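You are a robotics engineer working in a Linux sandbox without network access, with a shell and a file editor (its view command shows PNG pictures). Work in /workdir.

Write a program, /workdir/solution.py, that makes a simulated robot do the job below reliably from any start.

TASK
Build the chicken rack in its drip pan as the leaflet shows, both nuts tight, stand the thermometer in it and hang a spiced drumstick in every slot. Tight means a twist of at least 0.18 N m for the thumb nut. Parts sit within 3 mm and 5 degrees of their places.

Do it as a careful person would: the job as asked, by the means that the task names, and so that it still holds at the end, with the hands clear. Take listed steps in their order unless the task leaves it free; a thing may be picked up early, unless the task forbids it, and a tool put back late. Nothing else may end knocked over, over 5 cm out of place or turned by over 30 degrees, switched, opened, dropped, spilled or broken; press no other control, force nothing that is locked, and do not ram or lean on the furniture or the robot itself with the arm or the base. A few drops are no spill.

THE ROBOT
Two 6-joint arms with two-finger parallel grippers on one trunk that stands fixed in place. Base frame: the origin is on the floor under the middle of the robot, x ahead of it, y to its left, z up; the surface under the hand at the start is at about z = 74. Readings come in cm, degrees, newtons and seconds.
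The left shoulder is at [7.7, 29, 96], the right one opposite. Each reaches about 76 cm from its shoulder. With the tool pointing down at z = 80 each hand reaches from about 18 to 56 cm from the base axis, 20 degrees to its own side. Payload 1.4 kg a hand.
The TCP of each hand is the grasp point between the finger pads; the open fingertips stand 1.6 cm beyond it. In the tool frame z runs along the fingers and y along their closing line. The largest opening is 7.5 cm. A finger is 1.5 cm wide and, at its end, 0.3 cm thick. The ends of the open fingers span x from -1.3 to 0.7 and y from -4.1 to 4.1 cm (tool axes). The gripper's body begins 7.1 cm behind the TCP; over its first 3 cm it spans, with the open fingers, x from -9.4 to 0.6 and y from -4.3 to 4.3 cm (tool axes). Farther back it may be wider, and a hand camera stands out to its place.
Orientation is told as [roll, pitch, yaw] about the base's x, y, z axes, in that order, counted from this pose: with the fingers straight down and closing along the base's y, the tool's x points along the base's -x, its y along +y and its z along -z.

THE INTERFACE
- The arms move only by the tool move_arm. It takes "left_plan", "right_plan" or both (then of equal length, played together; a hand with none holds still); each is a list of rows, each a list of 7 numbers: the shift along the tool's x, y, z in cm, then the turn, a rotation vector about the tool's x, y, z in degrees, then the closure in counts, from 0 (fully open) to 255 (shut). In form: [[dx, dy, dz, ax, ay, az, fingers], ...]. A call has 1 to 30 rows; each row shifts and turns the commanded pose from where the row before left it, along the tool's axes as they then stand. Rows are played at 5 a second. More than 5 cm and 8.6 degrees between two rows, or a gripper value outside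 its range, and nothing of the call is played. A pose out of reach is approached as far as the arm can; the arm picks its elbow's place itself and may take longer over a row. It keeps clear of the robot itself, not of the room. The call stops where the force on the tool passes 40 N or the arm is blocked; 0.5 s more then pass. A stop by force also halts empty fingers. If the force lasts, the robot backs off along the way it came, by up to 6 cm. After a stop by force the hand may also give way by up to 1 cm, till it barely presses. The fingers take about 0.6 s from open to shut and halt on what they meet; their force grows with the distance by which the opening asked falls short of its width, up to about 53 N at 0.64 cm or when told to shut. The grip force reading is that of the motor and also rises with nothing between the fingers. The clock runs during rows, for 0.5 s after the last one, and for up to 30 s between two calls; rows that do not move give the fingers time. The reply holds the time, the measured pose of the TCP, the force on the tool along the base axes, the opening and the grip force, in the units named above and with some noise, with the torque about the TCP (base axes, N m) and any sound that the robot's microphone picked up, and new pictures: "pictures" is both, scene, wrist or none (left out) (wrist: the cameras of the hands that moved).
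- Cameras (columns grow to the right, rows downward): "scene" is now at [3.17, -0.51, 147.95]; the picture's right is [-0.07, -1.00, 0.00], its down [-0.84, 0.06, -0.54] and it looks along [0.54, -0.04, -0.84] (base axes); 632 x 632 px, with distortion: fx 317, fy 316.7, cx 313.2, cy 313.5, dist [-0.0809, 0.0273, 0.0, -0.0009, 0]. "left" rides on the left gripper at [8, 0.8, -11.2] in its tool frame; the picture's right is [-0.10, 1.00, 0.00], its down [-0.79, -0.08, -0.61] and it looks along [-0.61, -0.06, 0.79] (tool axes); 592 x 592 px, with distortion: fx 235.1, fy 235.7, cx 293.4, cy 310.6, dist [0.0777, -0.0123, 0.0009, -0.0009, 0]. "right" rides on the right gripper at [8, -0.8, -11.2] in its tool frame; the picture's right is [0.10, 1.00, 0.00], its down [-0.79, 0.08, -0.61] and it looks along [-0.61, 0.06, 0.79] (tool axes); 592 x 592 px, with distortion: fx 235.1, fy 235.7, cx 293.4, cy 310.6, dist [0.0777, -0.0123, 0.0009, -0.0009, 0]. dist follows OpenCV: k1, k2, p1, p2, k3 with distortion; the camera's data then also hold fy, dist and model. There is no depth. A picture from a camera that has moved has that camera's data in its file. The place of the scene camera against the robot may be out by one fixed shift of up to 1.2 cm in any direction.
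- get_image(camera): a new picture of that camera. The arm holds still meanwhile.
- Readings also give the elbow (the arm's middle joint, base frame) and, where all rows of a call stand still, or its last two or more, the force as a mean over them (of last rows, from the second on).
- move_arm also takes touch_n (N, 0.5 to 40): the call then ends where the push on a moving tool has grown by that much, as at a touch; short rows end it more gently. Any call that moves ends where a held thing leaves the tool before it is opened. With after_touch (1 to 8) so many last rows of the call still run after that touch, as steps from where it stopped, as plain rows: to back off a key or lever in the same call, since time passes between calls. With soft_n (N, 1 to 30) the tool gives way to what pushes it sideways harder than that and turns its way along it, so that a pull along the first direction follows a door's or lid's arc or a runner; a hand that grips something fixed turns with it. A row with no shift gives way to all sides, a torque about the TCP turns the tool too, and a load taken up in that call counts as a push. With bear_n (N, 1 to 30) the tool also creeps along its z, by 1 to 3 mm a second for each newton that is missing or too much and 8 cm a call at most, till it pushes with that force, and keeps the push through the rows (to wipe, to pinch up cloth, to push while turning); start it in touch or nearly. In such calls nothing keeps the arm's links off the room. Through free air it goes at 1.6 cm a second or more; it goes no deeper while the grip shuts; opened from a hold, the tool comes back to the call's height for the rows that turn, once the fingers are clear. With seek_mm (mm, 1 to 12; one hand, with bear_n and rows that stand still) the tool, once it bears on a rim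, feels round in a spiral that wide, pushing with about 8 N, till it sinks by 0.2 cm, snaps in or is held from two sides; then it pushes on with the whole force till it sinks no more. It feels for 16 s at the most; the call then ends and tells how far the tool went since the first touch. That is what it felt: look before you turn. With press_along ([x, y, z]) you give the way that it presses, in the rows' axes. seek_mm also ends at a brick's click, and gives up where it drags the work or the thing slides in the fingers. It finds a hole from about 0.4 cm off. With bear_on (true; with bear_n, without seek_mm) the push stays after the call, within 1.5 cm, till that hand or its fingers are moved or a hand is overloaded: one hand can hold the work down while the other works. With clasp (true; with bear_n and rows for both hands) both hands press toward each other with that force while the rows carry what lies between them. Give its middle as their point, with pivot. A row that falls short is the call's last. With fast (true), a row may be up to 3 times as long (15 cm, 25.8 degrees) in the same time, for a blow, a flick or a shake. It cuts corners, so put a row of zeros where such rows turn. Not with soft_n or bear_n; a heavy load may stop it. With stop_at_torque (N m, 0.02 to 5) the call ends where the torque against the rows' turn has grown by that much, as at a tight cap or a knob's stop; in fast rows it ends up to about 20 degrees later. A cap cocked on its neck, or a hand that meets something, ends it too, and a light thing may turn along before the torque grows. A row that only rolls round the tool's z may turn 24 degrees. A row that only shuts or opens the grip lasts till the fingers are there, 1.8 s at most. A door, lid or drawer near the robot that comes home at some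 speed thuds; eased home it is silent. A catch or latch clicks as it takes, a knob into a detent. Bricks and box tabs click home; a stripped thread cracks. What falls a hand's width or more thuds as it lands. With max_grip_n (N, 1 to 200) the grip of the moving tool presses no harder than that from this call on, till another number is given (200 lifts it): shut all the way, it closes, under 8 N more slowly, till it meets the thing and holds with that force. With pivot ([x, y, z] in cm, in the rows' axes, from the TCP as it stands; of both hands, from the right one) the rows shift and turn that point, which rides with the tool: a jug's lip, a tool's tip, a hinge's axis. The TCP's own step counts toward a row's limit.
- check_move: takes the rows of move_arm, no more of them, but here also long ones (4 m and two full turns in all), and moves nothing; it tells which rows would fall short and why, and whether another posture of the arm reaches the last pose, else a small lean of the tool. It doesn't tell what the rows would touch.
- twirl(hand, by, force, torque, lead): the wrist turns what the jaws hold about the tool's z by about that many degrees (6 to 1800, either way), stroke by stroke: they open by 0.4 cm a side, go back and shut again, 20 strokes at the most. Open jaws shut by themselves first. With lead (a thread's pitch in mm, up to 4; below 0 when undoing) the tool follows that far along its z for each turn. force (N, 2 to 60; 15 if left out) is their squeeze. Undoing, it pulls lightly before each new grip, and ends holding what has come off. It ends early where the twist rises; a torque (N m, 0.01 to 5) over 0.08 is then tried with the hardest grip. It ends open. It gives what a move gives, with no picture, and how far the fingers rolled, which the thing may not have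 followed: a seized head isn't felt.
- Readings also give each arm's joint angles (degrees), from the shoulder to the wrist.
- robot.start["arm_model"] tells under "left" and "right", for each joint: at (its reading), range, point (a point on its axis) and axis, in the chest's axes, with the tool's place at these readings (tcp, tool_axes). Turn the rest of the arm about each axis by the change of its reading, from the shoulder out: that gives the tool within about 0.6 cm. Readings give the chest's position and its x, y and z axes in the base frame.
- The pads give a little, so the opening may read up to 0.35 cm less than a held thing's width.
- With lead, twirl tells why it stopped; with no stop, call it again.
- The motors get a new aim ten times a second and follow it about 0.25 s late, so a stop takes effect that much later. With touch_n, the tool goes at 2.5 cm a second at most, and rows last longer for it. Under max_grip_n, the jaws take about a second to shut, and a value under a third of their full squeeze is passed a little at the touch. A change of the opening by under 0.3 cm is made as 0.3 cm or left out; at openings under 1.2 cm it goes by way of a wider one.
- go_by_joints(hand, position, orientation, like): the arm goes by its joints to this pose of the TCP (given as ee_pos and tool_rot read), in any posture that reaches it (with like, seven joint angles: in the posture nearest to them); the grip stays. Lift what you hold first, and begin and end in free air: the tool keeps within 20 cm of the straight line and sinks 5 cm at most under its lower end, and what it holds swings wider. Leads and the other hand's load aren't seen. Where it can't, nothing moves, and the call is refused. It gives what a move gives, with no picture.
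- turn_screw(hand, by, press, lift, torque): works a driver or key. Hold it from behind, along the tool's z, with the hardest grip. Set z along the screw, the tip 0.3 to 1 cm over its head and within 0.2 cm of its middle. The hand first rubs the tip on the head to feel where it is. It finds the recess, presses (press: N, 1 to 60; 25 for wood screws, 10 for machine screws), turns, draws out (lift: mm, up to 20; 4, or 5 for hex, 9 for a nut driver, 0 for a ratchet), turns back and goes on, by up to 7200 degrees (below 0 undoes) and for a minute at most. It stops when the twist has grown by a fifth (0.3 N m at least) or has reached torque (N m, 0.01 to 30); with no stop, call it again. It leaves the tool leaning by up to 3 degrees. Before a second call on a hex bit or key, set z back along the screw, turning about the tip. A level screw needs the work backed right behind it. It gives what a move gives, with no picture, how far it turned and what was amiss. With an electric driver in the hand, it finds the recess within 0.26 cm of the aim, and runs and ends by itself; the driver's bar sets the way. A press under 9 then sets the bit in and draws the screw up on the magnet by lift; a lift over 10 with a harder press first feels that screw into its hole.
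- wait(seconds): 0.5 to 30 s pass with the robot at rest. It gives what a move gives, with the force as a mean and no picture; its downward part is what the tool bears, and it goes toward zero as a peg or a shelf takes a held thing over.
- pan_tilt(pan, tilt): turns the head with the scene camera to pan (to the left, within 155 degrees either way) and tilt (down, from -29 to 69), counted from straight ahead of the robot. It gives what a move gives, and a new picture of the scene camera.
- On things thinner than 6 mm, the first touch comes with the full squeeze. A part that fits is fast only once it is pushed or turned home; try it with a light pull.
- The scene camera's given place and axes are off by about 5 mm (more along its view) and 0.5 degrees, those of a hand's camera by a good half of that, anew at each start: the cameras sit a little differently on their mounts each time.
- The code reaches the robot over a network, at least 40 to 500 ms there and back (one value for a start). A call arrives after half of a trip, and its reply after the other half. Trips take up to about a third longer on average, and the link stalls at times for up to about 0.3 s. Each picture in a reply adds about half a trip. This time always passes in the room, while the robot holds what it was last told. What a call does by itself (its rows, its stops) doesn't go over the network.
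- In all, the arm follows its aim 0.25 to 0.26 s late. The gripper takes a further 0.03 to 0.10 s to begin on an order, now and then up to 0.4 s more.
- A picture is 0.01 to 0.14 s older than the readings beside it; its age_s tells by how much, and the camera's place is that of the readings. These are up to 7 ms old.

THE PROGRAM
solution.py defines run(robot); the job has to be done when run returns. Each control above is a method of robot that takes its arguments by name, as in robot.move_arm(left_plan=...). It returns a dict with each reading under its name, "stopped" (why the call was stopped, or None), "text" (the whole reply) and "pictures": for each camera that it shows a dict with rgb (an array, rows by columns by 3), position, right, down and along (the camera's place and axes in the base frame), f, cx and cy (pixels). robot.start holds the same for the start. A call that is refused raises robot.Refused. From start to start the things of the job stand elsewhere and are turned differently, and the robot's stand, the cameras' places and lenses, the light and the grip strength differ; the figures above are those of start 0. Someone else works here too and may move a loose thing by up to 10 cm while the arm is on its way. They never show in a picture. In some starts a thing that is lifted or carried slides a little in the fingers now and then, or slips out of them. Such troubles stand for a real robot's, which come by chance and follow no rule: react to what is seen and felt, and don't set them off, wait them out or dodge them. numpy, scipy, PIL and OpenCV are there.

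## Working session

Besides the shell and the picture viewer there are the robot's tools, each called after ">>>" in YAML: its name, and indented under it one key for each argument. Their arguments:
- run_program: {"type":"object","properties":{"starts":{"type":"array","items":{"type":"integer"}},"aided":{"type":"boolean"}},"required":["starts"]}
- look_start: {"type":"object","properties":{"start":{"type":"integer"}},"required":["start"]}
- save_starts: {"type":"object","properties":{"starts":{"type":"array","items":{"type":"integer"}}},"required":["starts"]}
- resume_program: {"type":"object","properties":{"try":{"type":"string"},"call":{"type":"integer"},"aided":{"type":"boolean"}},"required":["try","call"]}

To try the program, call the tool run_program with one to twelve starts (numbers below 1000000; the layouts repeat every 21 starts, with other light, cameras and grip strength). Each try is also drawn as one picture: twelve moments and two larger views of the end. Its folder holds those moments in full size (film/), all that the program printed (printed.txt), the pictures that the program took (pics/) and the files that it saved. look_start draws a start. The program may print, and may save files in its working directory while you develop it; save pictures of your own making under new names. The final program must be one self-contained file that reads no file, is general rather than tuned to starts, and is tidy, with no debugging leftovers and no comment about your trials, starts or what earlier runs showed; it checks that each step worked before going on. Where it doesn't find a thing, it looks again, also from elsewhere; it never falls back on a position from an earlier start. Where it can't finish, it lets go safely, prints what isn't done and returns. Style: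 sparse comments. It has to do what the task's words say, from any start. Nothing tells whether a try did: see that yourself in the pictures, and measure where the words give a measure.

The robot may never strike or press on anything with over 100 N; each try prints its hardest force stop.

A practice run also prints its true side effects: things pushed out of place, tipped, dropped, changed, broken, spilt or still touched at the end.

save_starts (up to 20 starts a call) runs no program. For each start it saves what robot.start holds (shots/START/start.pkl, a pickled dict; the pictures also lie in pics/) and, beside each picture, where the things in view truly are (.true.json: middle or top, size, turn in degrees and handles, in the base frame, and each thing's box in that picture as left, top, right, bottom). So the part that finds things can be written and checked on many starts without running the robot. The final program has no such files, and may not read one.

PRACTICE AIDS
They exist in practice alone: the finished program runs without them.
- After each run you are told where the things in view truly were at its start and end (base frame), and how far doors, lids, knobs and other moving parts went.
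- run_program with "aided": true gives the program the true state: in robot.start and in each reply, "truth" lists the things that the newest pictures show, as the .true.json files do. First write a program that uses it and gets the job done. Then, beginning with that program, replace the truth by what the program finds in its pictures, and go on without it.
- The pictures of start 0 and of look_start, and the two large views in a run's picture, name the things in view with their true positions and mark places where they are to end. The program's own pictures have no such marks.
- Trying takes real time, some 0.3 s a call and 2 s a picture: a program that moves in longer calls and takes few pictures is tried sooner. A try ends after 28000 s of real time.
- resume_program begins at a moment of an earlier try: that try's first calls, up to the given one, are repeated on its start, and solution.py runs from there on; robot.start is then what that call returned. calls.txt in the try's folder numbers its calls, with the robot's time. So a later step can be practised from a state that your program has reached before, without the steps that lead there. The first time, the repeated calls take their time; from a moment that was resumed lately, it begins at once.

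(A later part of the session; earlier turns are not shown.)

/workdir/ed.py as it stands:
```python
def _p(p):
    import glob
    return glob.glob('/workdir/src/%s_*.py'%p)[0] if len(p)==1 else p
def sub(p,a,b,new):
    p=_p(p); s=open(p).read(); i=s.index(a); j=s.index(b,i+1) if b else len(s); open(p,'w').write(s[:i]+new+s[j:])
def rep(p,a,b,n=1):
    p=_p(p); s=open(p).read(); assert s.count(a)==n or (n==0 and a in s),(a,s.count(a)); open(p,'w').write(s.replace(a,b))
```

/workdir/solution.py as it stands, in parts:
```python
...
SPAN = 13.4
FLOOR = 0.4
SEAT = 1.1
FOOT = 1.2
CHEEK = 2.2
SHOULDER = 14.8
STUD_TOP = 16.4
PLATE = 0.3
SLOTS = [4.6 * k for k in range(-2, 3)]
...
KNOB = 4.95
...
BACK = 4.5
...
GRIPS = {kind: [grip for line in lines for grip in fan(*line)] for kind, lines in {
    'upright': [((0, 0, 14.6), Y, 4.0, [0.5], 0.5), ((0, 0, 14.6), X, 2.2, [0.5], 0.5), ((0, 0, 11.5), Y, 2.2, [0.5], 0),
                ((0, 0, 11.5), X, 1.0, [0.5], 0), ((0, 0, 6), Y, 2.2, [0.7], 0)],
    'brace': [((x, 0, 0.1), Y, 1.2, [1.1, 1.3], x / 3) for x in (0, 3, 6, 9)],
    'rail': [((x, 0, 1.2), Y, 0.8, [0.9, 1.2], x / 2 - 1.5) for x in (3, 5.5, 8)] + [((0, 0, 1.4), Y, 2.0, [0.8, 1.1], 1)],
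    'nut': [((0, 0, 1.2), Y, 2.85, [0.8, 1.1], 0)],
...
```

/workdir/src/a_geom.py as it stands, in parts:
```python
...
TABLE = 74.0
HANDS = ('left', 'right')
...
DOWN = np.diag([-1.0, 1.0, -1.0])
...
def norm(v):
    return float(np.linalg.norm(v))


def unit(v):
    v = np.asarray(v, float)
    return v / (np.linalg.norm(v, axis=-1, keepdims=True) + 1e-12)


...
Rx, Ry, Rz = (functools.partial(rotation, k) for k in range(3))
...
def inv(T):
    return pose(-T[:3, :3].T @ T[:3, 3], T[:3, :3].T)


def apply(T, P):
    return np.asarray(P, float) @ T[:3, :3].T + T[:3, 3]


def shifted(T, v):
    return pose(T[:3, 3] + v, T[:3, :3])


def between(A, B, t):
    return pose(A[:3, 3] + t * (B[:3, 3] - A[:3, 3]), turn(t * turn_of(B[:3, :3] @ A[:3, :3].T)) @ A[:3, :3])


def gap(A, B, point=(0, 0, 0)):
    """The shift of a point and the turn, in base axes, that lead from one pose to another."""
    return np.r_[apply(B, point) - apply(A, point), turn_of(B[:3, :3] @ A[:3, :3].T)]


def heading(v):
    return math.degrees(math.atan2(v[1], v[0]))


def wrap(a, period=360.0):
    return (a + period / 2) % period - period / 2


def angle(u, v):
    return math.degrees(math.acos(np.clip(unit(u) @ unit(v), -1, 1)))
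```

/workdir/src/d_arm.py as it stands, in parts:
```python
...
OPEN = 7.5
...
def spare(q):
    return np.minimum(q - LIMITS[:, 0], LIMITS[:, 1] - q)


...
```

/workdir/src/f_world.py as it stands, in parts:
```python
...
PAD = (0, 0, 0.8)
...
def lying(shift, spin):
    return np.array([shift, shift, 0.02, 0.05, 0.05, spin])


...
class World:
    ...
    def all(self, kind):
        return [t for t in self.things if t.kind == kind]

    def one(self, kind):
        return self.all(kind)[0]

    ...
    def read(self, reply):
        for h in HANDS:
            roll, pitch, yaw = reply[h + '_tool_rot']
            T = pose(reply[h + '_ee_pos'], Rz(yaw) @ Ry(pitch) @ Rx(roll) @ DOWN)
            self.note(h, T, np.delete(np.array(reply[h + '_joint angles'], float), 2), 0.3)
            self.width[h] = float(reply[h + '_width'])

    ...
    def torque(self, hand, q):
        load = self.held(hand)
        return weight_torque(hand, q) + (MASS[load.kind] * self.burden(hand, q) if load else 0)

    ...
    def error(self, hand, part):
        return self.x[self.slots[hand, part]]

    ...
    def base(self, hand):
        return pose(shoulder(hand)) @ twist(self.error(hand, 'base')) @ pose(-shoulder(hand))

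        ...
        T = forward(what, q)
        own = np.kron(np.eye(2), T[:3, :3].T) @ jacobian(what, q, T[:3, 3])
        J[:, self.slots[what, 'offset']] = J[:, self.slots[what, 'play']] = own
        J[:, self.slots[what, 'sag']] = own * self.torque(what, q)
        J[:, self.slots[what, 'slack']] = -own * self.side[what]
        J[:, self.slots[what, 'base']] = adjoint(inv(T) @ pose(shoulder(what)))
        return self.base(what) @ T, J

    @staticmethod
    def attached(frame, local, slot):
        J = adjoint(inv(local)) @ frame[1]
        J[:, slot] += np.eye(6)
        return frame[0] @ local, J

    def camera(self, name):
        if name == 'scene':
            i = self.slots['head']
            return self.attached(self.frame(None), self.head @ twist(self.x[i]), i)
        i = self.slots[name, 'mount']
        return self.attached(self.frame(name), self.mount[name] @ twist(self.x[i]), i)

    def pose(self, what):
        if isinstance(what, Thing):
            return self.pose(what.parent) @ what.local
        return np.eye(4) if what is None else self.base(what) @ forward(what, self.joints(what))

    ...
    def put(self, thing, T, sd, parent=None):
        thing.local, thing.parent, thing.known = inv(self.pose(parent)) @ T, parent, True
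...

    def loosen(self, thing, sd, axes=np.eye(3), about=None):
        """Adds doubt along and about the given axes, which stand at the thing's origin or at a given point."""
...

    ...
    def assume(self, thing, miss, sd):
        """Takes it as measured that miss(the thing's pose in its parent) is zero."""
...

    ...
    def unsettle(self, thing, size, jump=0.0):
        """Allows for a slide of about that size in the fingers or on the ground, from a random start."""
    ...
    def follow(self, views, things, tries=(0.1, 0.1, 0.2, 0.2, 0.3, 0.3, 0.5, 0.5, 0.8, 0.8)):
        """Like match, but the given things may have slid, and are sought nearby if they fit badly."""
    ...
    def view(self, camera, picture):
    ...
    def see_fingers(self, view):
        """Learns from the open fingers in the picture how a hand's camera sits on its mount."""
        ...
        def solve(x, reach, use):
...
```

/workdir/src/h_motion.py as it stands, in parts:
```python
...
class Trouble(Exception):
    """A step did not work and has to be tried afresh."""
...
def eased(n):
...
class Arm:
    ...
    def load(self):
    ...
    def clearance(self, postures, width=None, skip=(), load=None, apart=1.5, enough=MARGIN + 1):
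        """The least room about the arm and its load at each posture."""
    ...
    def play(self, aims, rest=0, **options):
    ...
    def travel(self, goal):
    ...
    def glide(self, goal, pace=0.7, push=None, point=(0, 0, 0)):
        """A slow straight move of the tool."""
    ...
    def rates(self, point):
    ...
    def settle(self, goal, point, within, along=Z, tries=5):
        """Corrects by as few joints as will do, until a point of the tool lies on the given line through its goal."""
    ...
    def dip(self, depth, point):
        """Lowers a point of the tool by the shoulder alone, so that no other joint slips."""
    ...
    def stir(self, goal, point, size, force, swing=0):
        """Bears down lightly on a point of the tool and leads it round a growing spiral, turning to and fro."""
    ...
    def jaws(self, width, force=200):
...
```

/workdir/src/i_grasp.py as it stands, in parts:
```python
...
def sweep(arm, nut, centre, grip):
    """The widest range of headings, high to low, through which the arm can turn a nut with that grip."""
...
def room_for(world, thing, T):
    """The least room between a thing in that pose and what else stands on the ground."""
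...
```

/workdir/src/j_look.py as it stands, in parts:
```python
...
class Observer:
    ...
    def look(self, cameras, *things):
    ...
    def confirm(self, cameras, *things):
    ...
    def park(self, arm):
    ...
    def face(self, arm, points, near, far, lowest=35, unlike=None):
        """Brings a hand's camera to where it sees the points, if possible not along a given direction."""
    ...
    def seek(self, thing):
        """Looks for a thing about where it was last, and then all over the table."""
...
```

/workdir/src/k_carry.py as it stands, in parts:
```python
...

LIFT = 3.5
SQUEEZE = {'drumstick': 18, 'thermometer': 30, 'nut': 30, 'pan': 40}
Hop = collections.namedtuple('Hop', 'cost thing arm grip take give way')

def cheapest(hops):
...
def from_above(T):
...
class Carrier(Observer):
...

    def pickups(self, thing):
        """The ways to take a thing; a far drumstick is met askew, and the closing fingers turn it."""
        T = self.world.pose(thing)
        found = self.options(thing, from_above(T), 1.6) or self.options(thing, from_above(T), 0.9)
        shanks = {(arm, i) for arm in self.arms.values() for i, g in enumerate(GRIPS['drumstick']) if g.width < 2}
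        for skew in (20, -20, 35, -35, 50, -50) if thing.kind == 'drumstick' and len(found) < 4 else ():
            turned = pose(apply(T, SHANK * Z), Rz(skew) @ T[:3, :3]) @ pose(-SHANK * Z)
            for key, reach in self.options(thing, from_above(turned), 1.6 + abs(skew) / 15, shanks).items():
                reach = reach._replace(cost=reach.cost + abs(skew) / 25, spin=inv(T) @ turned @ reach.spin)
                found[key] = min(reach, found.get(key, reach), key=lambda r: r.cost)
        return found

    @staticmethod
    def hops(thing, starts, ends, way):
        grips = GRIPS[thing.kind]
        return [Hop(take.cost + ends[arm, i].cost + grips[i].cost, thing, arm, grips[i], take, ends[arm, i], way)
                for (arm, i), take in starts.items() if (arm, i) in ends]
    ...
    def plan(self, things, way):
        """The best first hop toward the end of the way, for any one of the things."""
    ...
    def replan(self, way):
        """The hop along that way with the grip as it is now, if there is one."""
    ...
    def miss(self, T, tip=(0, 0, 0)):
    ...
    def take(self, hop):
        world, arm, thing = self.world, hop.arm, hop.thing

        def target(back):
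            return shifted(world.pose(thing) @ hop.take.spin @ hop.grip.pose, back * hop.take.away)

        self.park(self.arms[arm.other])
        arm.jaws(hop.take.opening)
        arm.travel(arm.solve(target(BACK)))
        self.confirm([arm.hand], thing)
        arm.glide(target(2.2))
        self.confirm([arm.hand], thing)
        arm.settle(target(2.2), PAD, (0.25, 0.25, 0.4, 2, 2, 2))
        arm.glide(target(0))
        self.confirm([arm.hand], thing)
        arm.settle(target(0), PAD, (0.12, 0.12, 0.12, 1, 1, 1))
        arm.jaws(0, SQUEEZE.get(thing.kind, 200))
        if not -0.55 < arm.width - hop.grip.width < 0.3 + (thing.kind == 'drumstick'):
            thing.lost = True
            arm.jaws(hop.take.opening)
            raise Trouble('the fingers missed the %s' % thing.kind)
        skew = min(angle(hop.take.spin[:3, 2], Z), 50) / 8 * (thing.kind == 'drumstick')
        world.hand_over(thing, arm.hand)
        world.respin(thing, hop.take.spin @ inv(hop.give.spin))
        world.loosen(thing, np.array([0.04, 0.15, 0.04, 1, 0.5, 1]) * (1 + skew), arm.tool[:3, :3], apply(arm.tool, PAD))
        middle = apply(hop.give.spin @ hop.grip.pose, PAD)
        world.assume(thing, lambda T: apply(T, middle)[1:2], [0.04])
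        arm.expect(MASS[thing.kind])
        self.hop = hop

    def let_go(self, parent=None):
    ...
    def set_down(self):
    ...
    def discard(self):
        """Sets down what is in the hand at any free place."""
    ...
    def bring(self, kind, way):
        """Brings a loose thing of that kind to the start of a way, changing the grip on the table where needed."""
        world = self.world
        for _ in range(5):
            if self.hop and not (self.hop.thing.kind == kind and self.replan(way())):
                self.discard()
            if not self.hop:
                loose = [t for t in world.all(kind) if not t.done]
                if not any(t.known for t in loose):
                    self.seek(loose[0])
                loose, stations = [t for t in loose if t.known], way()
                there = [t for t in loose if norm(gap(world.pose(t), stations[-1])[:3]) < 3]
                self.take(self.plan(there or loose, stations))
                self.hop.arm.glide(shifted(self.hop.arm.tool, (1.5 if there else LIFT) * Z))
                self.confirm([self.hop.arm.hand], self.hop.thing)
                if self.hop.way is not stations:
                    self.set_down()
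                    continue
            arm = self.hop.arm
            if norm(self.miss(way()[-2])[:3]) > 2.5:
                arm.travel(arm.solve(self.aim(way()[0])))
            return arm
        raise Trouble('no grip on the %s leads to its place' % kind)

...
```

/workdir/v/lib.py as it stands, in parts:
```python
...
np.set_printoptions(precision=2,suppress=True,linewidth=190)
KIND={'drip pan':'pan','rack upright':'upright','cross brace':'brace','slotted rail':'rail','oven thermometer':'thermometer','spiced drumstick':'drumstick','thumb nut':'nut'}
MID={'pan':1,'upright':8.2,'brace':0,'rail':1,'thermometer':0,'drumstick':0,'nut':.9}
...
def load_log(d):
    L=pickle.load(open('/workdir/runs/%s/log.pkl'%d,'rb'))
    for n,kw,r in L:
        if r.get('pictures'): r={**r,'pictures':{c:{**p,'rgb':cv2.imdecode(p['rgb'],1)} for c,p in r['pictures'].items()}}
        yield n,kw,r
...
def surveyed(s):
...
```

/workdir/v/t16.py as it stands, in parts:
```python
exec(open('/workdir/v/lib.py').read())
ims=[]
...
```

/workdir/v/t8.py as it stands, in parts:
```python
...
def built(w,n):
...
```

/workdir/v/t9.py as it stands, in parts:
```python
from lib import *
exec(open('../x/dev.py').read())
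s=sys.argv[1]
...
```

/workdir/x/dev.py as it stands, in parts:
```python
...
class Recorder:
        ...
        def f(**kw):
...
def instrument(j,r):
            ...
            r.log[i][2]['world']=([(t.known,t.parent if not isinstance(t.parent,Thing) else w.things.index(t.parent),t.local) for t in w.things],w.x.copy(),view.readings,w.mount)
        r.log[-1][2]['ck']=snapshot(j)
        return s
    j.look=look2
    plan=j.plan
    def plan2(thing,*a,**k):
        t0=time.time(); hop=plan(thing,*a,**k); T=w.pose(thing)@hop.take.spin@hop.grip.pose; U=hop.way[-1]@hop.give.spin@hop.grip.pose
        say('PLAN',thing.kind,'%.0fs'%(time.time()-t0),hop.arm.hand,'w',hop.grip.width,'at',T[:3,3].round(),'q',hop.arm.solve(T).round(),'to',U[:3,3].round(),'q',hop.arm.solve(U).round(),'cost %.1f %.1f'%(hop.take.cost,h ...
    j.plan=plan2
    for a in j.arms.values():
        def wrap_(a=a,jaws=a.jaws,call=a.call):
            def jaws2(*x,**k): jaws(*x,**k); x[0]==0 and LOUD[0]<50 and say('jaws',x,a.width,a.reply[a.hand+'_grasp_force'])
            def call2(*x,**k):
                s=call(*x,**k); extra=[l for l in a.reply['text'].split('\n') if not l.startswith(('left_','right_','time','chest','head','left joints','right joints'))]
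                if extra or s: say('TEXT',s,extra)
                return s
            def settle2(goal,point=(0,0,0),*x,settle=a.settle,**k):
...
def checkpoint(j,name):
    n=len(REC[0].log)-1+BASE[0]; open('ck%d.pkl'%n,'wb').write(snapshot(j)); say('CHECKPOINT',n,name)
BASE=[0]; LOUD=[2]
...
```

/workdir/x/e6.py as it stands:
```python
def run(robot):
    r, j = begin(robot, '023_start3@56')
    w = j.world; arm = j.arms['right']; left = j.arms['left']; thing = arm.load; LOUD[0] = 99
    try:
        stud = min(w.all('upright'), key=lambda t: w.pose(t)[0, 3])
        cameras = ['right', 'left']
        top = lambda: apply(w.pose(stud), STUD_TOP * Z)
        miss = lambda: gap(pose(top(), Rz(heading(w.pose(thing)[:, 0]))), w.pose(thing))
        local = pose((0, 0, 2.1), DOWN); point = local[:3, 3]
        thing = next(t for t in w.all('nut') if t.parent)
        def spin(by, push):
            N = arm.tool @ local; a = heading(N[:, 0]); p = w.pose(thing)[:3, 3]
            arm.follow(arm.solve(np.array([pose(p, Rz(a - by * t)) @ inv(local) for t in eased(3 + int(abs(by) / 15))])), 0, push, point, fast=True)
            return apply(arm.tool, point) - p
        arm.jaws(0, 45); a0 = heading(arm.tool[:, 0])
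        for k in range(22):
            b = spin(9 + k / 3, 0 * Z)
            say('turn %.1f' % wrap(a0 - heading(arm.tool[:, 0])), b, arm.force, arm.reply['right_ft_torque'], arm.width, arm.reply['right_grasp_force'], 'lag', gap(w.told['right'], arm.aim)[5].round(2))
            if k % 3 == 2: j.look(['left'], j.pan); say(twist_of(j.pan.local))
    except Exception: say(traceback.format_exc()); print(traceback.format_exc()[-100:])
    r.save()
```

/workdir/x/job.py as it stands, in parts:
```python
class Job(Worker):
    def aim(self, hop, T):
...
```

```bash
cd /workdir; cat > src/l_job.py <<'E'


# ---------------------------------------------------------------- the job

RAIL = FLOOR + SHOULDER
BOSS = 2.0
HANG = PLATE - 4.48
NUT_TRAVEL = 0.6
PITCH = 0.08
SNUG, TIGHT = 0.2, 0.33
PAN_RANGE = (35.0, 52.0)


def bridging(T, half, near, far):
    """The pose T with its near and far ends raised."""
    return T @ pose((near + far) / 2 * Z, Ry(math.degrees((near - far) / (2 * half))))


class Job(Carrier):
    def in_pan(self, *point):
        return self.world.pose(self.pan) @ pose(point)

    def post(self, end):
        return max(self.world.all('upright'), key=lambda t: end * t.local[0, 3])

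    def across(self, height, level):
        """The pose midway between the uprights, as they stand at that height."""
        near, far = (apply(self.world.pose(self.post(end)), height * Z) for end in (-1, 1))
        T = self.in_pan(0, 0, level)
        return pose(np.r_[(near + far)[:2] / 2, T[2, 3]], Rz(heading(far - near) - heading(T[:, 0])) @ T[:3, :3])

    def watch(self, arm, points):
        """Brings up the other hand for a second view; gives both cameras."""
        other = self.arms[arm.other]
        self.face(other, points, 16, 35, 15, np.mean(points, 0) - self.world.camera(arm.hand)[0][:3, 3])
        return [arm.hand, other.hand]

    def seat(self, entry, cameras, within, tip=(0, 0, 0), size=(0.25, 0.25, 0), swing=0):
        """Lowers a tip of the held thing into the opening that it meets at the entry pose, feeling about if need be."""
        arm, thing = self.hop.arm, self.hop.thing

        def point():
            return apply(thing.local, tip)

        def height():
            return self.miss(entry(), tip)[2]

        def at(offset):
            return self.aim(shifted(entry(), offset))

        for attempt in range(7):
            line = arm.rates(point())[:3, 1] / arm.rates(point())[2, 1]
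            steep = angle(line, Z) < 17
            line = line if steep else Z
            offset = 0.06 * math.sqrt(attempt) * (Rz(137 * attempt) @ X) * np.sign(size) + 0.45 * line
            if attempt and steep:
                arm.dip(height() - 0.45, point())
            else:
                arm.glide(at(offset), point=point())
            for _ in range(3):
                self.confirm(cameras, self.pan, thing)
                say('  over', self.miss(shifted(entry(), offset), tip))  # DEV
                if arm.settle(at(offset), point(), within, line) < 2.5:
                    break
            for k in range(2):
                if height() > -0.35 and steep:
                    arm.dip(height() + 0.55, point())
                elif height() > -0.35:
                    arm.glide(at(-0.55 * Z), 0.25, 0 * Z, point())
                say('  dip' if steep else '  down', self.miss(entry(), tip), arm.force)  # DEV
                if height() > -0.2 and not k and (swing or attempt % 2 or not steep or not size[0]):
                    arm.stir(at((height() - 0.05) * Z), point(), size, 0.6 + 0.1 * attempt, swing)
                    say('  stir', self.miss(entry(), tip), arm.force)  # DEV
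            if height() < -0.3:
                self.confirm(cameras, self.pan, thing)
                say('  seen', self.miss(entry(), tip))  # DEV
                if height() < -0.25 and norm(self.miss(entry(), tip)[:2]) < 0.45:
                    return
        raise Trouble('the %s did not go in' % thing.kind)

    def leave(self, goal, cameras, tips, within):
        """Lets go of the held thing and checks that it sits in its place."""
        world, thing = self.world, self.hop.thing
        self.let_go(self.pan)
        self.jostle()
        world.loosen(thing, (0.08, 0.08, 0.15, 1, 0.7, 0.5))
        for _ in range(2):
            self.confirm(cameras, self.pan, thing)
            say('  left', *[gap(goal(), world.pose(thing), tip)[:3] for tip in tips])  # DEV
            if all((abs(gap(goal(), world.pose(thing), tip)[:3]) < within).all() for tip in tips):
                thing.done = True
                return thing
            world.unsettle(thing, 0.15)
        raise Trouble('the %s does not sit right' % thing.kind)

    def jostle(self):
        """Allows for the play of the uprights in their seats."""
        for t in self.world.all('upright'):
            if t.done:
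                self.world.loosen(t, (0.04, 0.04, 0, 0.03, 0.03, 0.3))

    def shift_pan(self, goal):
        world, T = self.world, self.world.pose(self.pan)
        way = [between(T, goal, 0.5), goal]
        hop = cheapest(self.hops(self.pan, self.options(self.pan, [T, T], 1.6), self.options(self.pan, way, 1.0), way))
        if not hop:
            raise Trouble('there is no grip on the pan')
        self.take(hop)
        hop.arm.glide(self.aim(goal), 0.4, 2 * unit(gap(T, goal)[:3]))
        self.let_go()
        T = world.pose(self.pan)
        world.put(self.pan, pose((*T[:2, 3], TABLE), Rz(heading(T[:, 0]))), lying(0.4, 1.5))
        self.confirm([hop.arm.hand], self.pan)

    def place_pan(self):
        """Draws the pan a little way, if that is needed to reach all of the rack."""
        T = self.world.pose(self.pan)
        if self.pan.done or PAN_RANGE[0] < T[0, 3] < PAN_RANGE[1]:
            return
        if self.hop:
            self.discard()
        way = np.clip(T[0, 3] + 4 * np.sign(PAN_RANGE[0] - T[0, 3]), PAN_RANGE[0], PAN_RANGE[1] + 1) - T[0, 3]
        goals = [shifted(T, way * Rz(a) @ X) for a in range(-20, 21, 5)]
        self.shift_pan(max(goals, key=lambda goal: room_for(self.world, self.pan, goal)))
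        self.pan.done = True

    def fit_upright(self, end):
        def goal():
            return self.in_pan(end * SPAN, 0, FLOOR)

        arm = self.bring('upright', lambda: from_above(goal()))
        cameras = self.watch(arm, apply(goal(), [(0, -4, 1), (0, 4, 1)]))
        self.confirm(cameras, self.pan, arm.load)
        self.seat(lambda: shifted(goal(), (SEAT - FLOOR) * Z), cameras, (0.07, 0.07, 0.25, 1, 1.5, 0.5))
        arm.glide(self.aim(goal()), 0.25, -Z)
        thing = self.leave(goal, cameras, [(0, -5, 0), (0, 5, 0), (0, 0, 8)], 0.3)
        self.world.assume(thing, lambda T: [*T[:2, 2], T[2, 3] - FLOOR], [0.001, 0.001, 0.03])

    def fit_brace(self):
        def goal(near=0.0, far=0.0):
            return bridging(self.across(CHEEK, FLOOR + FOOT + 0.6), 12.5, near, far)

        def way():
            return [goal() @ T for T in (pose((0, 4, 6), Ry(-13)), pose((0, 0, 5), Ry(-13)), pose(1.8 * Z), pose())]

        arm = self.bring('brace', way)
        cameras = self.watch(arm, apply(goal(), [(-12, 0, 1), (-10, 0, 3)]))
        for k in (0, 1) if self.miss(goal())[2] > 4 else ():
            self.confirm(cameras, self.pan, arm.load)
            arm.glide(self.aim(way()[k]))
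            arm.settle(self.aim(way()[k]), arm.load.local[:3, 3], (0.08, 0.2, 0.25, 2, 1, 0.7))
        self.confirm(cameras, self.pan, arm.load)
        self.seat(lambda: goal(1, 2.1), cameras, (0.12, 0.07, 0.25, 2, 0.8, 0.7), -12.5 * X, (0, 0.3, 0))
        cameras = self.watch(arm, apply(goal(), [(12, 0, 1), (10, 0, 1)]))
        self.seat(lambda: goal(0.1, 1), cameras, (0.15, 0.08, 0.3, 2, 1, 1), 12.5 * X, (0, 0.35, 0))
        arm.glide(self.aim(goal()), 0.25, -Z)
        self.leave(goal, cameras, [-12 * X, 12 * X], (0.5, 0.4, 0.3))

    def fit_rail(self):
        def goal():
            return self.across(STUD_TOP, RAIL)

        def onto(end, near, far):
            T = bridging(goal(), SPAN, near, far)
            return shifted(T, (apply(self.world.pose(self.post(end)), STUD_TOP * Z) - apply(T, end * SPAN * X)) * [1, 1, 0])

        arm, stud = self.bring('rail', lambda: from_above(goal())), STUD_TOP - SHOULDER
        cameras = self.watch(arm, apply(goal(), [(-SPAN, 0, 1), (-SPAN, 0, -2), (-12, 0, 4)]))
        self.confirm(cameras, self.pan, arm.load)
        self.seat(lambda: onto(-1, stud, stud + 1.3), cameras, (0.04, 0.04, 0.25, 2, 0.8, 0.4), -SPAN * X)
        cameras = self.watch(arm, apply(goal(), [(SPAN, 0, 1), (SPAN, 0, -2), (12, 0, 2.5)]))
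        self.seat(lambda: onto(1, 0.3, stud), cameras, (0.04, 0.04, 0.25, 2, 0.6, 0.7), SPAN * X)
        arm.glide(self.aim(goal()), 0.25, -Z)
        self.leave(goal, cameras, [(x, y, 0) for x in (-SPAN, SPAN) for y in (-2, 2)], 0.3)

    def rack_part(self, kind, point):
        return next((t for t in self.world.all(kind) if t.known and t.parent is self.pan and norm(t.local[:3, 3] - point) < 2), None)

    def fit_nut(self, end):
        def goal(height=0.0):
            return pose(apply(self.world.pose(self.post(end)), (SHOULDER + PLATE + height) * Z))

        nut = self.rack_part('nut', (end * SPAN, 0, RAIL + PLATE))
        if not nut or gap(goal(), self.world.pose(nut))[2] > NUT_TRAVEL + 0.3:
            arm = self.bring('nut', lambda: from_above(goal()))
            nut = arm.load
            cameras = self.watch(arm, apply(goal(), [Z]))
            self.confirm(cameras, self.pan, nut)
            first, last = sweep(arm, nut, goal()[:3, 3], inv(nut.local))
            swing = np.clip((first - last) / 2 - abs(wrap((first + last) / 2)), 5, 35)
            self.seat(lambda: goal(1.15), cameras, (0.04, 0.04, 0.25, 2, 2, 30), size=(0.17, 0.17, 0), swing=swing)
            arm.glide(self.aim(goal(NUT_TRAVEL)), 0.25, -Z)
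            self.leave(lambda: goal(NUT_TRAVEL), cameras, [0 * Z, 2 * Z], 0.3).done = False
        self.tighten(nut, goal)

    def tighten(self, nut, goal):
        """Screws the nut down stroke by stroke, until it twice withstands the full torque."""
        world = self.world
        options = [(arm, grip.pose, *sweep(arm, nut, goal()[:3, 3], grip.pose))
                   for arm in self.arms.values() for grip in GRIPS['nut'] if grip.pose[2, 2] < -0.25]
        arm, grip, first, last = max(options, key=lambda o: min(o[2] - o[3], 200) * (150 - angle(o[1][:3, 2], -Z))
                                     - norm(o[0].tool[:3, 3] - goal()[:3, 3]))
        if first - last < 10:
            raise Trouble('the nut is out of reach')
        point, opening = inv(grip)[:3, 3], 4.2
        say('TURN', arm.hand, first, last, angle(grip[:3, 2], -Z))  # DEV

        def tool(a):
            return pose(world.pose(nut)[:3, 3], Rz(a)) @ grip

        def now():
            return (first + last) / 2 + wrap(heading((arm.tool @ inv(grip))[:, 0]) - (first + last) / 2)

        def swing(to, pace, push=None, **options):
            a = now()
            rows = max(abs(to - a) / pace, abs(arm.solve(tool(to)) - arm.q)[:5].max() / 5)
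            arm.follow(arm.solve(np.array([tool(a + t * (to - a)) for t in eased(3 + int(rows))])), 0, push, point,
                       fast=bool(abs(to - a) > 5 * (3 + int(rows))), **options)

        middle = (first + last) / 2
        away = unit(Z - tool(middle)[:3, 2])
        if arm.clearance(arm.solve(np.array([shifted(tool(a), BACK * away) for a in (first, middle, last)]))).min() < 2:
            self.park(self.arms[arm.other])
        arm.jaws(opening)
        arm.travel(arm.solve(shifted(tool(middle), BACK * away)))
        self.confirm([arm.hand], self.pan, nut)
        arm.glide(tool(middle))
        turned, stops = 0, 0
        for stroke in itertools.count():
            start, finish = (min(first, middle + 25), max(last, middle - 25)) if stops else (first, last)
            swing(start, 15)
            if stroke % 4 == 0 or stops:
                world.loosen(nut, (0.02, 0.02, 0.05, 0, 0, 0))
                self.look([arm.hand], self.pan)
                world.assume(nut, lambda T: [*T[:2, 2], *(T[:2, 3] - apply(inv(world.pose(self.pan)), goal()[:3, 3])[:2])], [0.005] * 2 + [0.03] * 2)
            arm.settle(tool(start), point, (0.15, 0.15, 0.15, 2, 2, 10))
            arm.jaws(0, 45 if stops else 30)
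            if not 2.4 < arm.width < 3.2:
                nut.lost = True
                raise Trouble('the fingers missed the nut')
            start = now()
            try:
                swing(finish, 2.2 if stops else 13, -Z, stop_at_torque=TIGHT if stops else SNUG)
                stops = 0
            except Tight:
                stops += 1
            turned += start - now()
            say('  stroke %.0f sum %.0f' % (start - now(), turned), stops, 'h %.2f' % gap(goal(), world.pose(nut))[2], gap(tool(now()), arm.tool, point)[:5], arm.force, arm.reply[arm.hand + '_ft_torque'], arm.width)  # DEV
            nut.local = shifted(nut.local, -min(PITCH * (start - now()) / 360, max(gap(goal(), world.pose(nut))[2], 0)) * Z)
            arm.closure = round(255 * (1 - opening / OPEN))
            arm.play([], 1)
            if stops == 3 or turned > 1.6 * 360 * NUT_TRAVEL / PITCH:
                break
        arm.glide(shifted(arm.tool, BACK * unit(Z - arm.tool[:3, 2])))
        self.jostle()
        self.confirm([arm.hand], self.pan, nut)
        if stops < 3 or gap(goal(), world.pose(nut))[2] > 0.25:
            raise Trouble('the nut is not tight')
        nut.done = True

    def fit_thermometer(self):
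        def goal(height=0.0):
            return pose(apply(self.world.pose(self.world.one('rail')), BOSS * Z) + (height - 2.95) * Z)

        arm = self.bring('thermometer', lambda: [goal(9.5), goal(4.5), goal()])
        cameras = self.watch(arm, apply(goal(), [3 * Z, 7 * Z]))
        self.confirm(cameras, self.pan, arm.load)
        if self.miss(goal())[2] > 6:
            self.seat(lambda: goal(7.1), cameras, (0.06, 0.06, 0.25, 2, 2, 30), -4.15 * Z)
        for height in (5, 3, 1.5, 0):
            arm.glide(self.aim(goal(height)), 0.4, 0 * Z)
            say('  down', self.miss(goal()), arm.force)  # DEV
        self.leave(goal, cameras, [3.5 * Z], 0.3)

    def hang_drumstick(self, side, x):
        def goal(out=3.15, height=0.0):
            T = self.world.pose(self.world.one('rail'))
            return pose(apply(T, (x, side * out, 0)) + (HANG + height) * Z)

        arm, neck = self.bring('drumstick', lambda: [goal(out, 0.9) for out in (7.5, 5, 3.15)]), 3.6 * Z
        thing = arm.load
        self.confirm([arm.hand], self.pan, thing)
        arm.glide(self.aim(goal(5.8, 0.9)))
        self.confirm([arm.hand], self.pan, thing)
        arm.settle(self.aim(goal(5.8, 0.9)), apply(thing.local, neck), (0.1, 0.3, 0.15, 5, 5, 10))
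        arm.glide(self.aim(goal(3.1, 0.9)), 0.5, 0 * Z)
        say('  in', self.miss(goal(), neck), arm.force)  # DEV
        if norm(self.miss(goal(), neck)[:2]) > 0.6:
            raise Trouble('the drumstick did not go into its slot')
        arm.dip(self.miss(goal(), neck)[2] - 0.2, apply(thing.local, neck))
        self.let_go(self.pan)
        self.world.put(thing, goal(), np.zeros(6), self.pan)
        self.world.loosen(thing, (0.1, 0.3, 0.1, 3, 3, 0), about=apply(goal(), KNOB * Z))
        self.confirm([arm.hand], self.pan, thing)
        say('  hung', gap(goal(), self.world.pose(thing), KNOB * Z))  # DEV
        if (abs(gap(goal(), self.world.pose(thing), KNOB * Z)[:3]) > (0.5, 1.0, 0.5)).any():
            raise Trouble('the drumstick does not hang right')
        thing.done = True

    def steps(self):
        """The leaflet's steps: their names, the part and where it ends in the pan, and what does it."""
        ends = {1: 'far', -1: 'near'}
        for end in (1, -1):
            yield 'the %s upright' % ends[end], 'upright', (end * SPAN, 0, FLOOR), functools.partial(self.fit_upright, end)
        yield 'the brace', 'brace', (0, 0, FLOOR + FOOT + 0.6), self.fit_brace
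        yield 'the rail', 'rail', (0, 0, RAIL), self.fit_rail
        for end in (-1, 1):
            yield 'the %s nut' % ends[end], 'nut', (end * SPAN, 0, RAIL + PLATE), functools.partial(self.fit_nut, end)
        yield 'the thermometer', 'thermometer', (0, 0, RAIL + BOSS - 2.95), self.fit_thermometer
        for n, (side, x) in enumerate(itertools.product((-1, 1), SLOTS[::-1]), 1):
            yield 'drumstick %d' % n, 'drumstick', (x, side * 3.3, RAIL + HANG), functools.partial(self.hang_drumstick, side, x)

    def open_steps(self):
        parts = [(name, self.rack_part(kind, point), action) for name, kind, point, action in self.steps()]
        return {name: action for name, part, action in parts if not (part and part.done)}

    def attempt(self, action):
        try:
            action()
            return True
        except Trouble as trouble:
            self.trouble = trouble
            say('TROUBLE', trouble, [f.name + str(f.lineno) for f in traceback.extract_tb(trouble.__traceback__)[1:] if f.name[-1] != '2'])  # DEV
            return False

    def work(self):
        for hand in HANDS:
            self.world.see_fingers(self.world.view(hand, self.robot.start['pictures'][hand]))
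        if any(self.attempt(self.survey) for _ in range(3)):
            self.build()

    def build(self):
        tries = collections.Counter()
        while self.open_steps():
            name, action = next(iter(self.open_steps().items()))
            tries[name] += 1
            if tries[name] > 4:
                break
            say('STEP', name, self.arms['right'].reply['time'], self.arms['left'].reply['time']); checkpoint(self, name)  # DEV
            if not (self.attempt(self.place_pan) and self.attempt(action)):
                any(self.attempt(self.recover) for _ in range(2))
        if self.hop:
            self.attempt(self.discard)
        for arm in self.arms.values():
            self.attempt(functools.partial(self.park, arm))
E
python - <<'E'
from ed import *
sub('x/dev.py',"    def plan2(","    j.plan=plan2","""    def plan2(things,way):
        t0=time.time(); hop=plan(things,way); thing=hop.thing; T=w.pose(thing)@hop.take.spin@hop.grip.pose; U=hop.way[-1]@hop.give.spin@hop.grip.pose
        say('PLAN' if hop.way is way else 'DETOUR',thing.kind,'%.0fs'%(time.time()-t0),hop.arm.hand,'w',hop.grip.width,'%.1f'%hop.take.opening,'at',T[:3,3].round(),'q',hop.arm.solve(T).round(),'to',U[:3,3].round(),'q',hop.arm.solve(U).round(),'cost %.1f %.1f %.1f'%(hop.take.cost,hop.give.cost,hop.cost)); return hop
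""")
rep('x/dev.py',"; say('CHECKPOINT',n,name)","")
E
cat > v/t18.py <<'E'
# plan-only walk through the whole job on surveyed layouts
exec(open('/workdir/v/lib.py').read())
import traceback
say=lambda *a:None; checkpoint=say
class Placed(Exception): pass
for s in map(int,sys.argv[1:]):
    j,w=surveyed(s); out=[]; t0=time.time()
    if j.pan.local[0,3]>PAN_RANGE[1]:
        T=j.pan.local; way=[shifted(T,-2*X),shifted(T,-4*X)]; out.append('pan%.0f'%cheapest(j.hops(j.pan,j.options(j.pan,[T,T],1.6),j.options(j.pan,way,1.),way)).cost); j.pan.local=way[1]
    def bring(kind,way):
        for k in range(4):
            st=way(); hop=j.plan([t for t in w.all(kind) if not t.done and t.known],st)
            out.append('%s%s%s%.0f'%('' if hop.way is st else '*',kind[:2] if kind!='drumstick' else '',hop.arm.hand[0].upper(),hop.cost)+('/%.1f'%hop.take.opening if hop.way is not st else ''))
            w.put(hop.thing,hop.way[-1],lying(.1,.1),j.pan if hop.way is st else None)
            if hop.way is st: hop.thing.done=True; raise Placed
        raise Trouble('loop')
    j.bring=bring
    for name,kind,p,act in j.steps():
        try: act()
        except Placed: pass
        except Trouble as e:
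            out.append('[%s]'%e); t=next(t for t in w.all(kind) if not t.done); w.put(t,j.in_pan(*p),lying(.1,.1),j.pan); t.done=True
    print(s,'%.0fs'%(time.time()-t0),*out,flush=True)
E
(v/py v/t18.py 0 1 2 4 5 & v/py v/t18.py 6 7 8 9 10; wait) 2>&1 | tail -30
```

```text
0 30s upR2 upR1 brL6 raL2 nuR2 nuR3 thR2 R2 R2 R2 L2 L2 L2 L2 *R5/3.9 L2 *L8/2.9 L2 *R7/2.9 R2
6 33s upR2 upR1 brL5 raL2 nuR2 nuR4 thR2 R2 R2 R2 L2 L2 L2 L2 *R6/3.9 L2 *R5/3.9 L2 *L5/3.9 L2
1 36s pan1 upR2 upR1 brL6 raL2 nuR2 nuR3 *thR4/5.2 thR2 R2 R2 R2 L2 L2 L2 L3 *R6/3.9 L3 *L7/2.9 L2 *R7/2.9 R2
7 39s upR2 upR1 brL5 raL2 nuR2 nuR2 *thR5/2.8 thR2 R2 R2 R3 L2 L2 L2 L2 L5 *R5/3.9 R2 *R6/3.9 L2
2 39s upR2 upR1 brL5 raL2 nuR2 nuR2 thR4 R2 R2 R3 L3 L2 L2 L3 *R5/3.9 L2 *R5/3.9 L2 *R6/3.9 L2
8 36s upR2 upR1 brL5 raL2 nuR2 nuR2 *thR4/5.2 thR2 R2 R2 R4 L2 L2 L2 L2 L4 R6 *R5/3.9 R2
9 27s pan1 upR2 upR1 brL6 raL2 nuR2 nuR3 [there is no grip on the thermometer] R2 R2 R3 L2 L2 L2 L6 *R7/2.9 L4 *L8/2.9 L2 *R8/2.1 R2
4 50s upR2 upR1 brL5 raL2 nuR2 *nuR5/4.5 nuR2 thR2 R2 R2 R4 *R6/3.9 R2 L2 L2 L5 *R5/3.9 L2 *R5/3.9 L2 *R6/2.9 L3
10 31s pan1 upR2 upR2 brL6 raL2 nuR2 nuR3 *thR9/1.9 thR2 R2 R2 R2 L2 L2 L2 L5 *R5/3.9 L3 *L8/2.1 L2 *R8/2.9 R2
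5 34s pan1 upR2 upR1 brL6 raL2 nuR2 nuR3 *thR6/2.8 thR2 R2 R2 R2 L2 L2 L2 L2 *R6/3.9 L2 *L6/3.9 L2 *R5/3.9 R2
```

```bash
cd /workdir; python - <<'E'
from ed import *
sub('k',"    def pickups(","    @staticmethod",'''    def pickups(self, thing):
        """The ways to take a thing; the stalk of a far one may be met askew, as the closing fingers turn it."""
        T = self.world.pose(thing)
        found = self.options(thing, from_above(T), 1.6) or self.options(thing, from_above(T), 0.9)
        if thing.kind in STALK and len(found) < 8:
            point = STALK[thing.kind] * Z
            keys = {(arm, i) for arm in self.arms.values() for i, grip in enumerate(GRIPS[thing.kind])
                    if norm(apply(grip.pose, PAD) - point) < 0.5}
            for skew in (15, -15, 30, -30, 45, -45):
                turned = pose(apply(T, point), Rz(skew) @ T[:3, :3]) @ pose(-point)
                for key, reach in self.options(thing, from_above(turned), 1.6 + abs(skew) / 15, keys).items():
                    reach = reach._replace(cost=reach.cost + abs(skew) / 25, spin=inv(T) @ turned @ reach.spin)
                    found[key] = min(reach, found.get(key, reach), key=lambda r: r.cost)
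        return found

''')
rep('k',"8 * (thing.kind == 'drumstick')","8 * (thing.kind in STALK)")
rep('k',"LIFT = 3.5\n","LIFT = 3.5\nSTALK = {'drumstick': SHANK, 'thermometer': -3}\n")
rep('k',"""                self.take(self.plan(there or loose, stations))""","""                across = inv(world.pose(self.pan))[1]
                beside = [t for t in loose if (across @ stations[-1])[3] * np.sign((across @ world.pose(t))[3]) > 2]
                self.take(self.plan(there or beside or loose, stations))""")
E
(v/py v/t18.py 0 1 2 4 5 & v/py v/t18.py 6 7 8 9 10; wait) 2>&1 | tail -30
```

```text
0 29s upR2 upR1 brL6 raL2 nuR2 nuR3 thR2 R2 R2 R2 L2 L2 L2 L2 *R5/3.9 L2 *L8/2.9 L2 *R7/2.9 R2
6 31s upR2 upR1 brL5 raL2 nuR2 nuR4 thR2 R2 R2 R2 L2 L2 L2 L2 *R6/3.9 L2 *R5/3.9 L2 *L5/3.9 L2
1 35s pan1 upR2 upR1 brL6 raL2 nuR2 nuR3 *thR4/5.2 thR2 R2 R2 R2 L2 L2 L2 L3 *R6/3.9 L3 *L7/2.9 L2 *R7/2.9 R2
7 36s upR2 upR1 brL5 raL2 nuR2 nuR2 *thR5/2.8 thR2 R2 R2 R3 L2 L2 L2 L2 L5 *R5/3.9 R2 *R6/3.9 L2
2 36s upR2 upR1 brL5 raL2 nuR2 nuR2 thR4 R2 R2 R3 L3 L2 L2 L3 *R5/3.9 L2 *R5/3.9 L2 *R6/3.9 L2
8 34s upR2 upR1 brL5 raL2 nuR2 nuR2 *thR4/5.2 thR2 R2 R2 R4 L2 L2 L2 L2 L4 R6 *R5/3.9 R2
9 32s pan1 upR2 upR1 brL6 raL2 nuR2 nuR3 [there is no grip on the thermometer] R2 R2 R3 L2 L2 L2 L6 *R7/2.9 L4 *L8/2.9 L2 *R9/5.8 L2
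4 48s upR2 upR1 brL5 raL2 nuR2 *nuR5/4.5 nuR2 thR2 R2 R2 R4 *R6/3.9 R2 L2 L2 L5 *R5/3.9 L2 *R5/3.9 L2 *R6/2.9 L3
10 34s pan1 upR2 upR2 brL6 raL2 nuR2 nuR3 *thR9/1.9 thR2 R2 R2 R2 L2 L2 L2 L5 *R5/3.9 L3 *L8/2.1 L2 *R8/5.8 R2
5 32s pan1 upR2 upR1 brL6 raL2 nuR2 nuR3 *thR6/2.8 thR2 R2 R2 R2 L2 L2 L2 L2 *R6/3.9 L2 *L6/3.9 L2 *R5/3.9 R2
```

```bash
cd /workdir; python - <<'E'
from ed import *
sub('k',"    def bring(","            arm = self.hop.arm\n            if norm",'''    def candidates(self, kind, goal):
        """The loose things for a place: one that is in it already, else those on its side of the pan, else all."""
        world = self.world
        loose = [t for t in world.all(kind) if not t.done]
        if not any(t.known for t in loose):
            self.seek(loose[0])
        loose, across = [t for t in loose if t.known], inv(world.pose(self.pan))[1]
        return ([t for t in loose if norm(gap(world.pose(t), goal)[:3]) < 3]
                or [t for t in loose if (across @ goal)[3] * np.sign(across @ world.pose(t))[3] > 2] or loose)

    def bring(self, kind, way):
        """Brings a loose thing of that kind to the start of a way, changing the grip on the table where needed."""
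        for _ in range(5):
            if self.hop and not (self.hop.thing.kind == kind and self.replan(way())):
                self.discard()
            if not self.hop:
                stations = way()
                hop = self.plan(self.candidates(kind, stations[-1]), stations)
                self.take(hop)
                hop.arm.glide(shifted(hop.arm.tool, (LIFT if norm(self.miss(stations[-1])[:3]) > 3 else 1.5) * Z))
                self.confirm([hop.arm.hand], hop.thing)
                if hop.way is not stations:
                    self.set_down()
                    continue
''')
rep('v/t18.py',"j.plan([t for t in w.all(kind) if not t.done and t.known],st)","j.plan(j.candidates(kind,st[-1]),st)")
E
cat > v/t19.py <<'E'
exec(open('/workdir/v/t8.py').read().split("if __name__")[0])
j,w=surveyed(9); built(w,6); t=w.one('thermometer'); T=w.pose(t); print(T, apply(T,-4.15*Z), w.one('block').local[:3,3], w.base('right')[:3,3], w.error('right','base'), w.error('right','offset'))
a=j.arms['right']; rng=np.random.default_rng(0); n=200000
R=Rz(rng.uniform(-60,30,n))@Ry(-rng.uniform(30,85,n))@Rz(rng.uniform(-120,120,n))@DOWN
for z,d in ((-3,1),(-3.5,1.2)):
  U=np.tile(np.eye(4),(n,1,1)); U[:,:3,:3]=R; U[:,:3,3]=apply(T,z*Z)-d*R[:,:,2]; Q=a.solve(U); ok=spare(Q).min(1)>0; print(ok.sum()); U,Q=U[ok][:6000],Q[ok][:6000]
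  c=a.clearance(Q,2.5,[t],apart=0); sk=np.degrees(np.arcsin(U[:,:3,1]@T[:3,2]))
  for i in np.argsort(-c)[:5]: print(c[i].round(2),Q[i].round(),sk[i].round(),U[i,:3,2],U[i,:3,1])
E
v/py v/t19.py; (v/py v/t18.py 0 2 4 & v/py v/t18.py 7 9 10; wait) 2>&1 | tail -30
```

```text
[[ -0.25   0.     0.97  76.85]
 [  0.97   0.     0.25 -47.65]
 [  0.     1.    -0.    75.8 ]
 [  0.     0.     0.     1.  ]] [ 72.84 -48.7   75.8 ] [ 65.22 -46.36  74.  ] [ 0.77 -0.54 -0.42] [-1.07 -0.54 -0.32  0.   -1.1  -0.  ] [-0.15  0.07 -0.61 -1.9  -1.05 -2.54]
81713
-0.03 [-25.  95.  29. -11.  58.  62.] 19.0 [ 0.94  0.15 -0.32] [0.26 0.31 0.91]
-0.07 [-17.  87.  28.  11.  83.  13.] 33.0 [ 0.82 -0.13 -0.56] [0.32 0.91 0.26]
-0.07 [-17.  86.  31.   8.  83.  14.] 32.0 [ 0.83 -0.12 -0.55] [0.32 0.91 0.28]
-0.14 [-25.  96.  28. -12.  57.  59.] 18.0 [ 0.94  0.16 -0.3 ] [0.22 0.36 0.91]
-0.18 [-15.  86.  30.  10.  87.  -9.] 22.0 [ 0.81 -0.16 -0.56] [ 0.13  0.99 -0.09]
89537
0.17 [-15.  86.  28.  14.  87.  -5.] 25.0 [ 0.79 -0.15 -0.6 ] [ 0.17  0.98 -0.02]
0.12 [-25.  94.  26.   1.  59.  72.] 25.0 [ 0.89  0.15 -0.43] [0.42 0.09 0.9 ]
0.11 [-25.  92.  31.  -4.  59.  58.] 24.0 [ 0.91  0.14 -0.4 ] [0.33 0.34 0.88]
0.11 [-25.  92.  31.  -3.  60.  66.] 25.0 [ 0.9   0.14 -0.41] [0.38 0.21 0.9 ]
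0.11 [-19.  86.  30.  11.  77.  20.] 32.0 [ 0.82 -0.05 -0.56] [0.33 0.85 0.41]
0 20s upR2 upR1 brL6 raL2 nuR2 nuR3 thR2 R2 R2 R2 R4 *R7/2.9 R2 L2 L2 L2 L2 *L8/2.9 R2
7 26s upR2 upR1 brL5 raL2 nuR2 nuR2 *thR5/2.8 thR2 R2 R2 R3 R8 *R5/3.9 R2 L2 L2 L2 L2 L5
2 28s upR2 upR1 brL5 raL2 nuR2 nuR2 thR4 R2 R2 R3 *R5/3.9 R2 *R5/3.9 R2 L2 L2 L2 L3 *R5/3.9 L2
9 24s pan1 upR2 upR1 brL6 raL2 nuR2 nuR3 [there is no grip on the thermometer] R2 R2 R3 *R6/2.9 R2 *R8/5.8 R2 L2 L2 L2 *L5/3.9 L2 *L8/2.9 L2
10 27s pan1 upR2 upR2 brL6 raL2 nuR2 nuR3 *thR9/1.9 thR2 R2 R2 R2 *R5/3.9 R2 *R8/5.8 R2 L2 L2 L2 *L6/3.9 L2 *L8/2.1 L2
4 34s upR2 upR1 brL5 raL2 nuR2 *nuR5/4.5 nuR2 thR2 R2 R2 R4 *R5/3.9 R2 *R5/3.9 R2 L2 L2 L2 L5 *R6/2.9 L3
```

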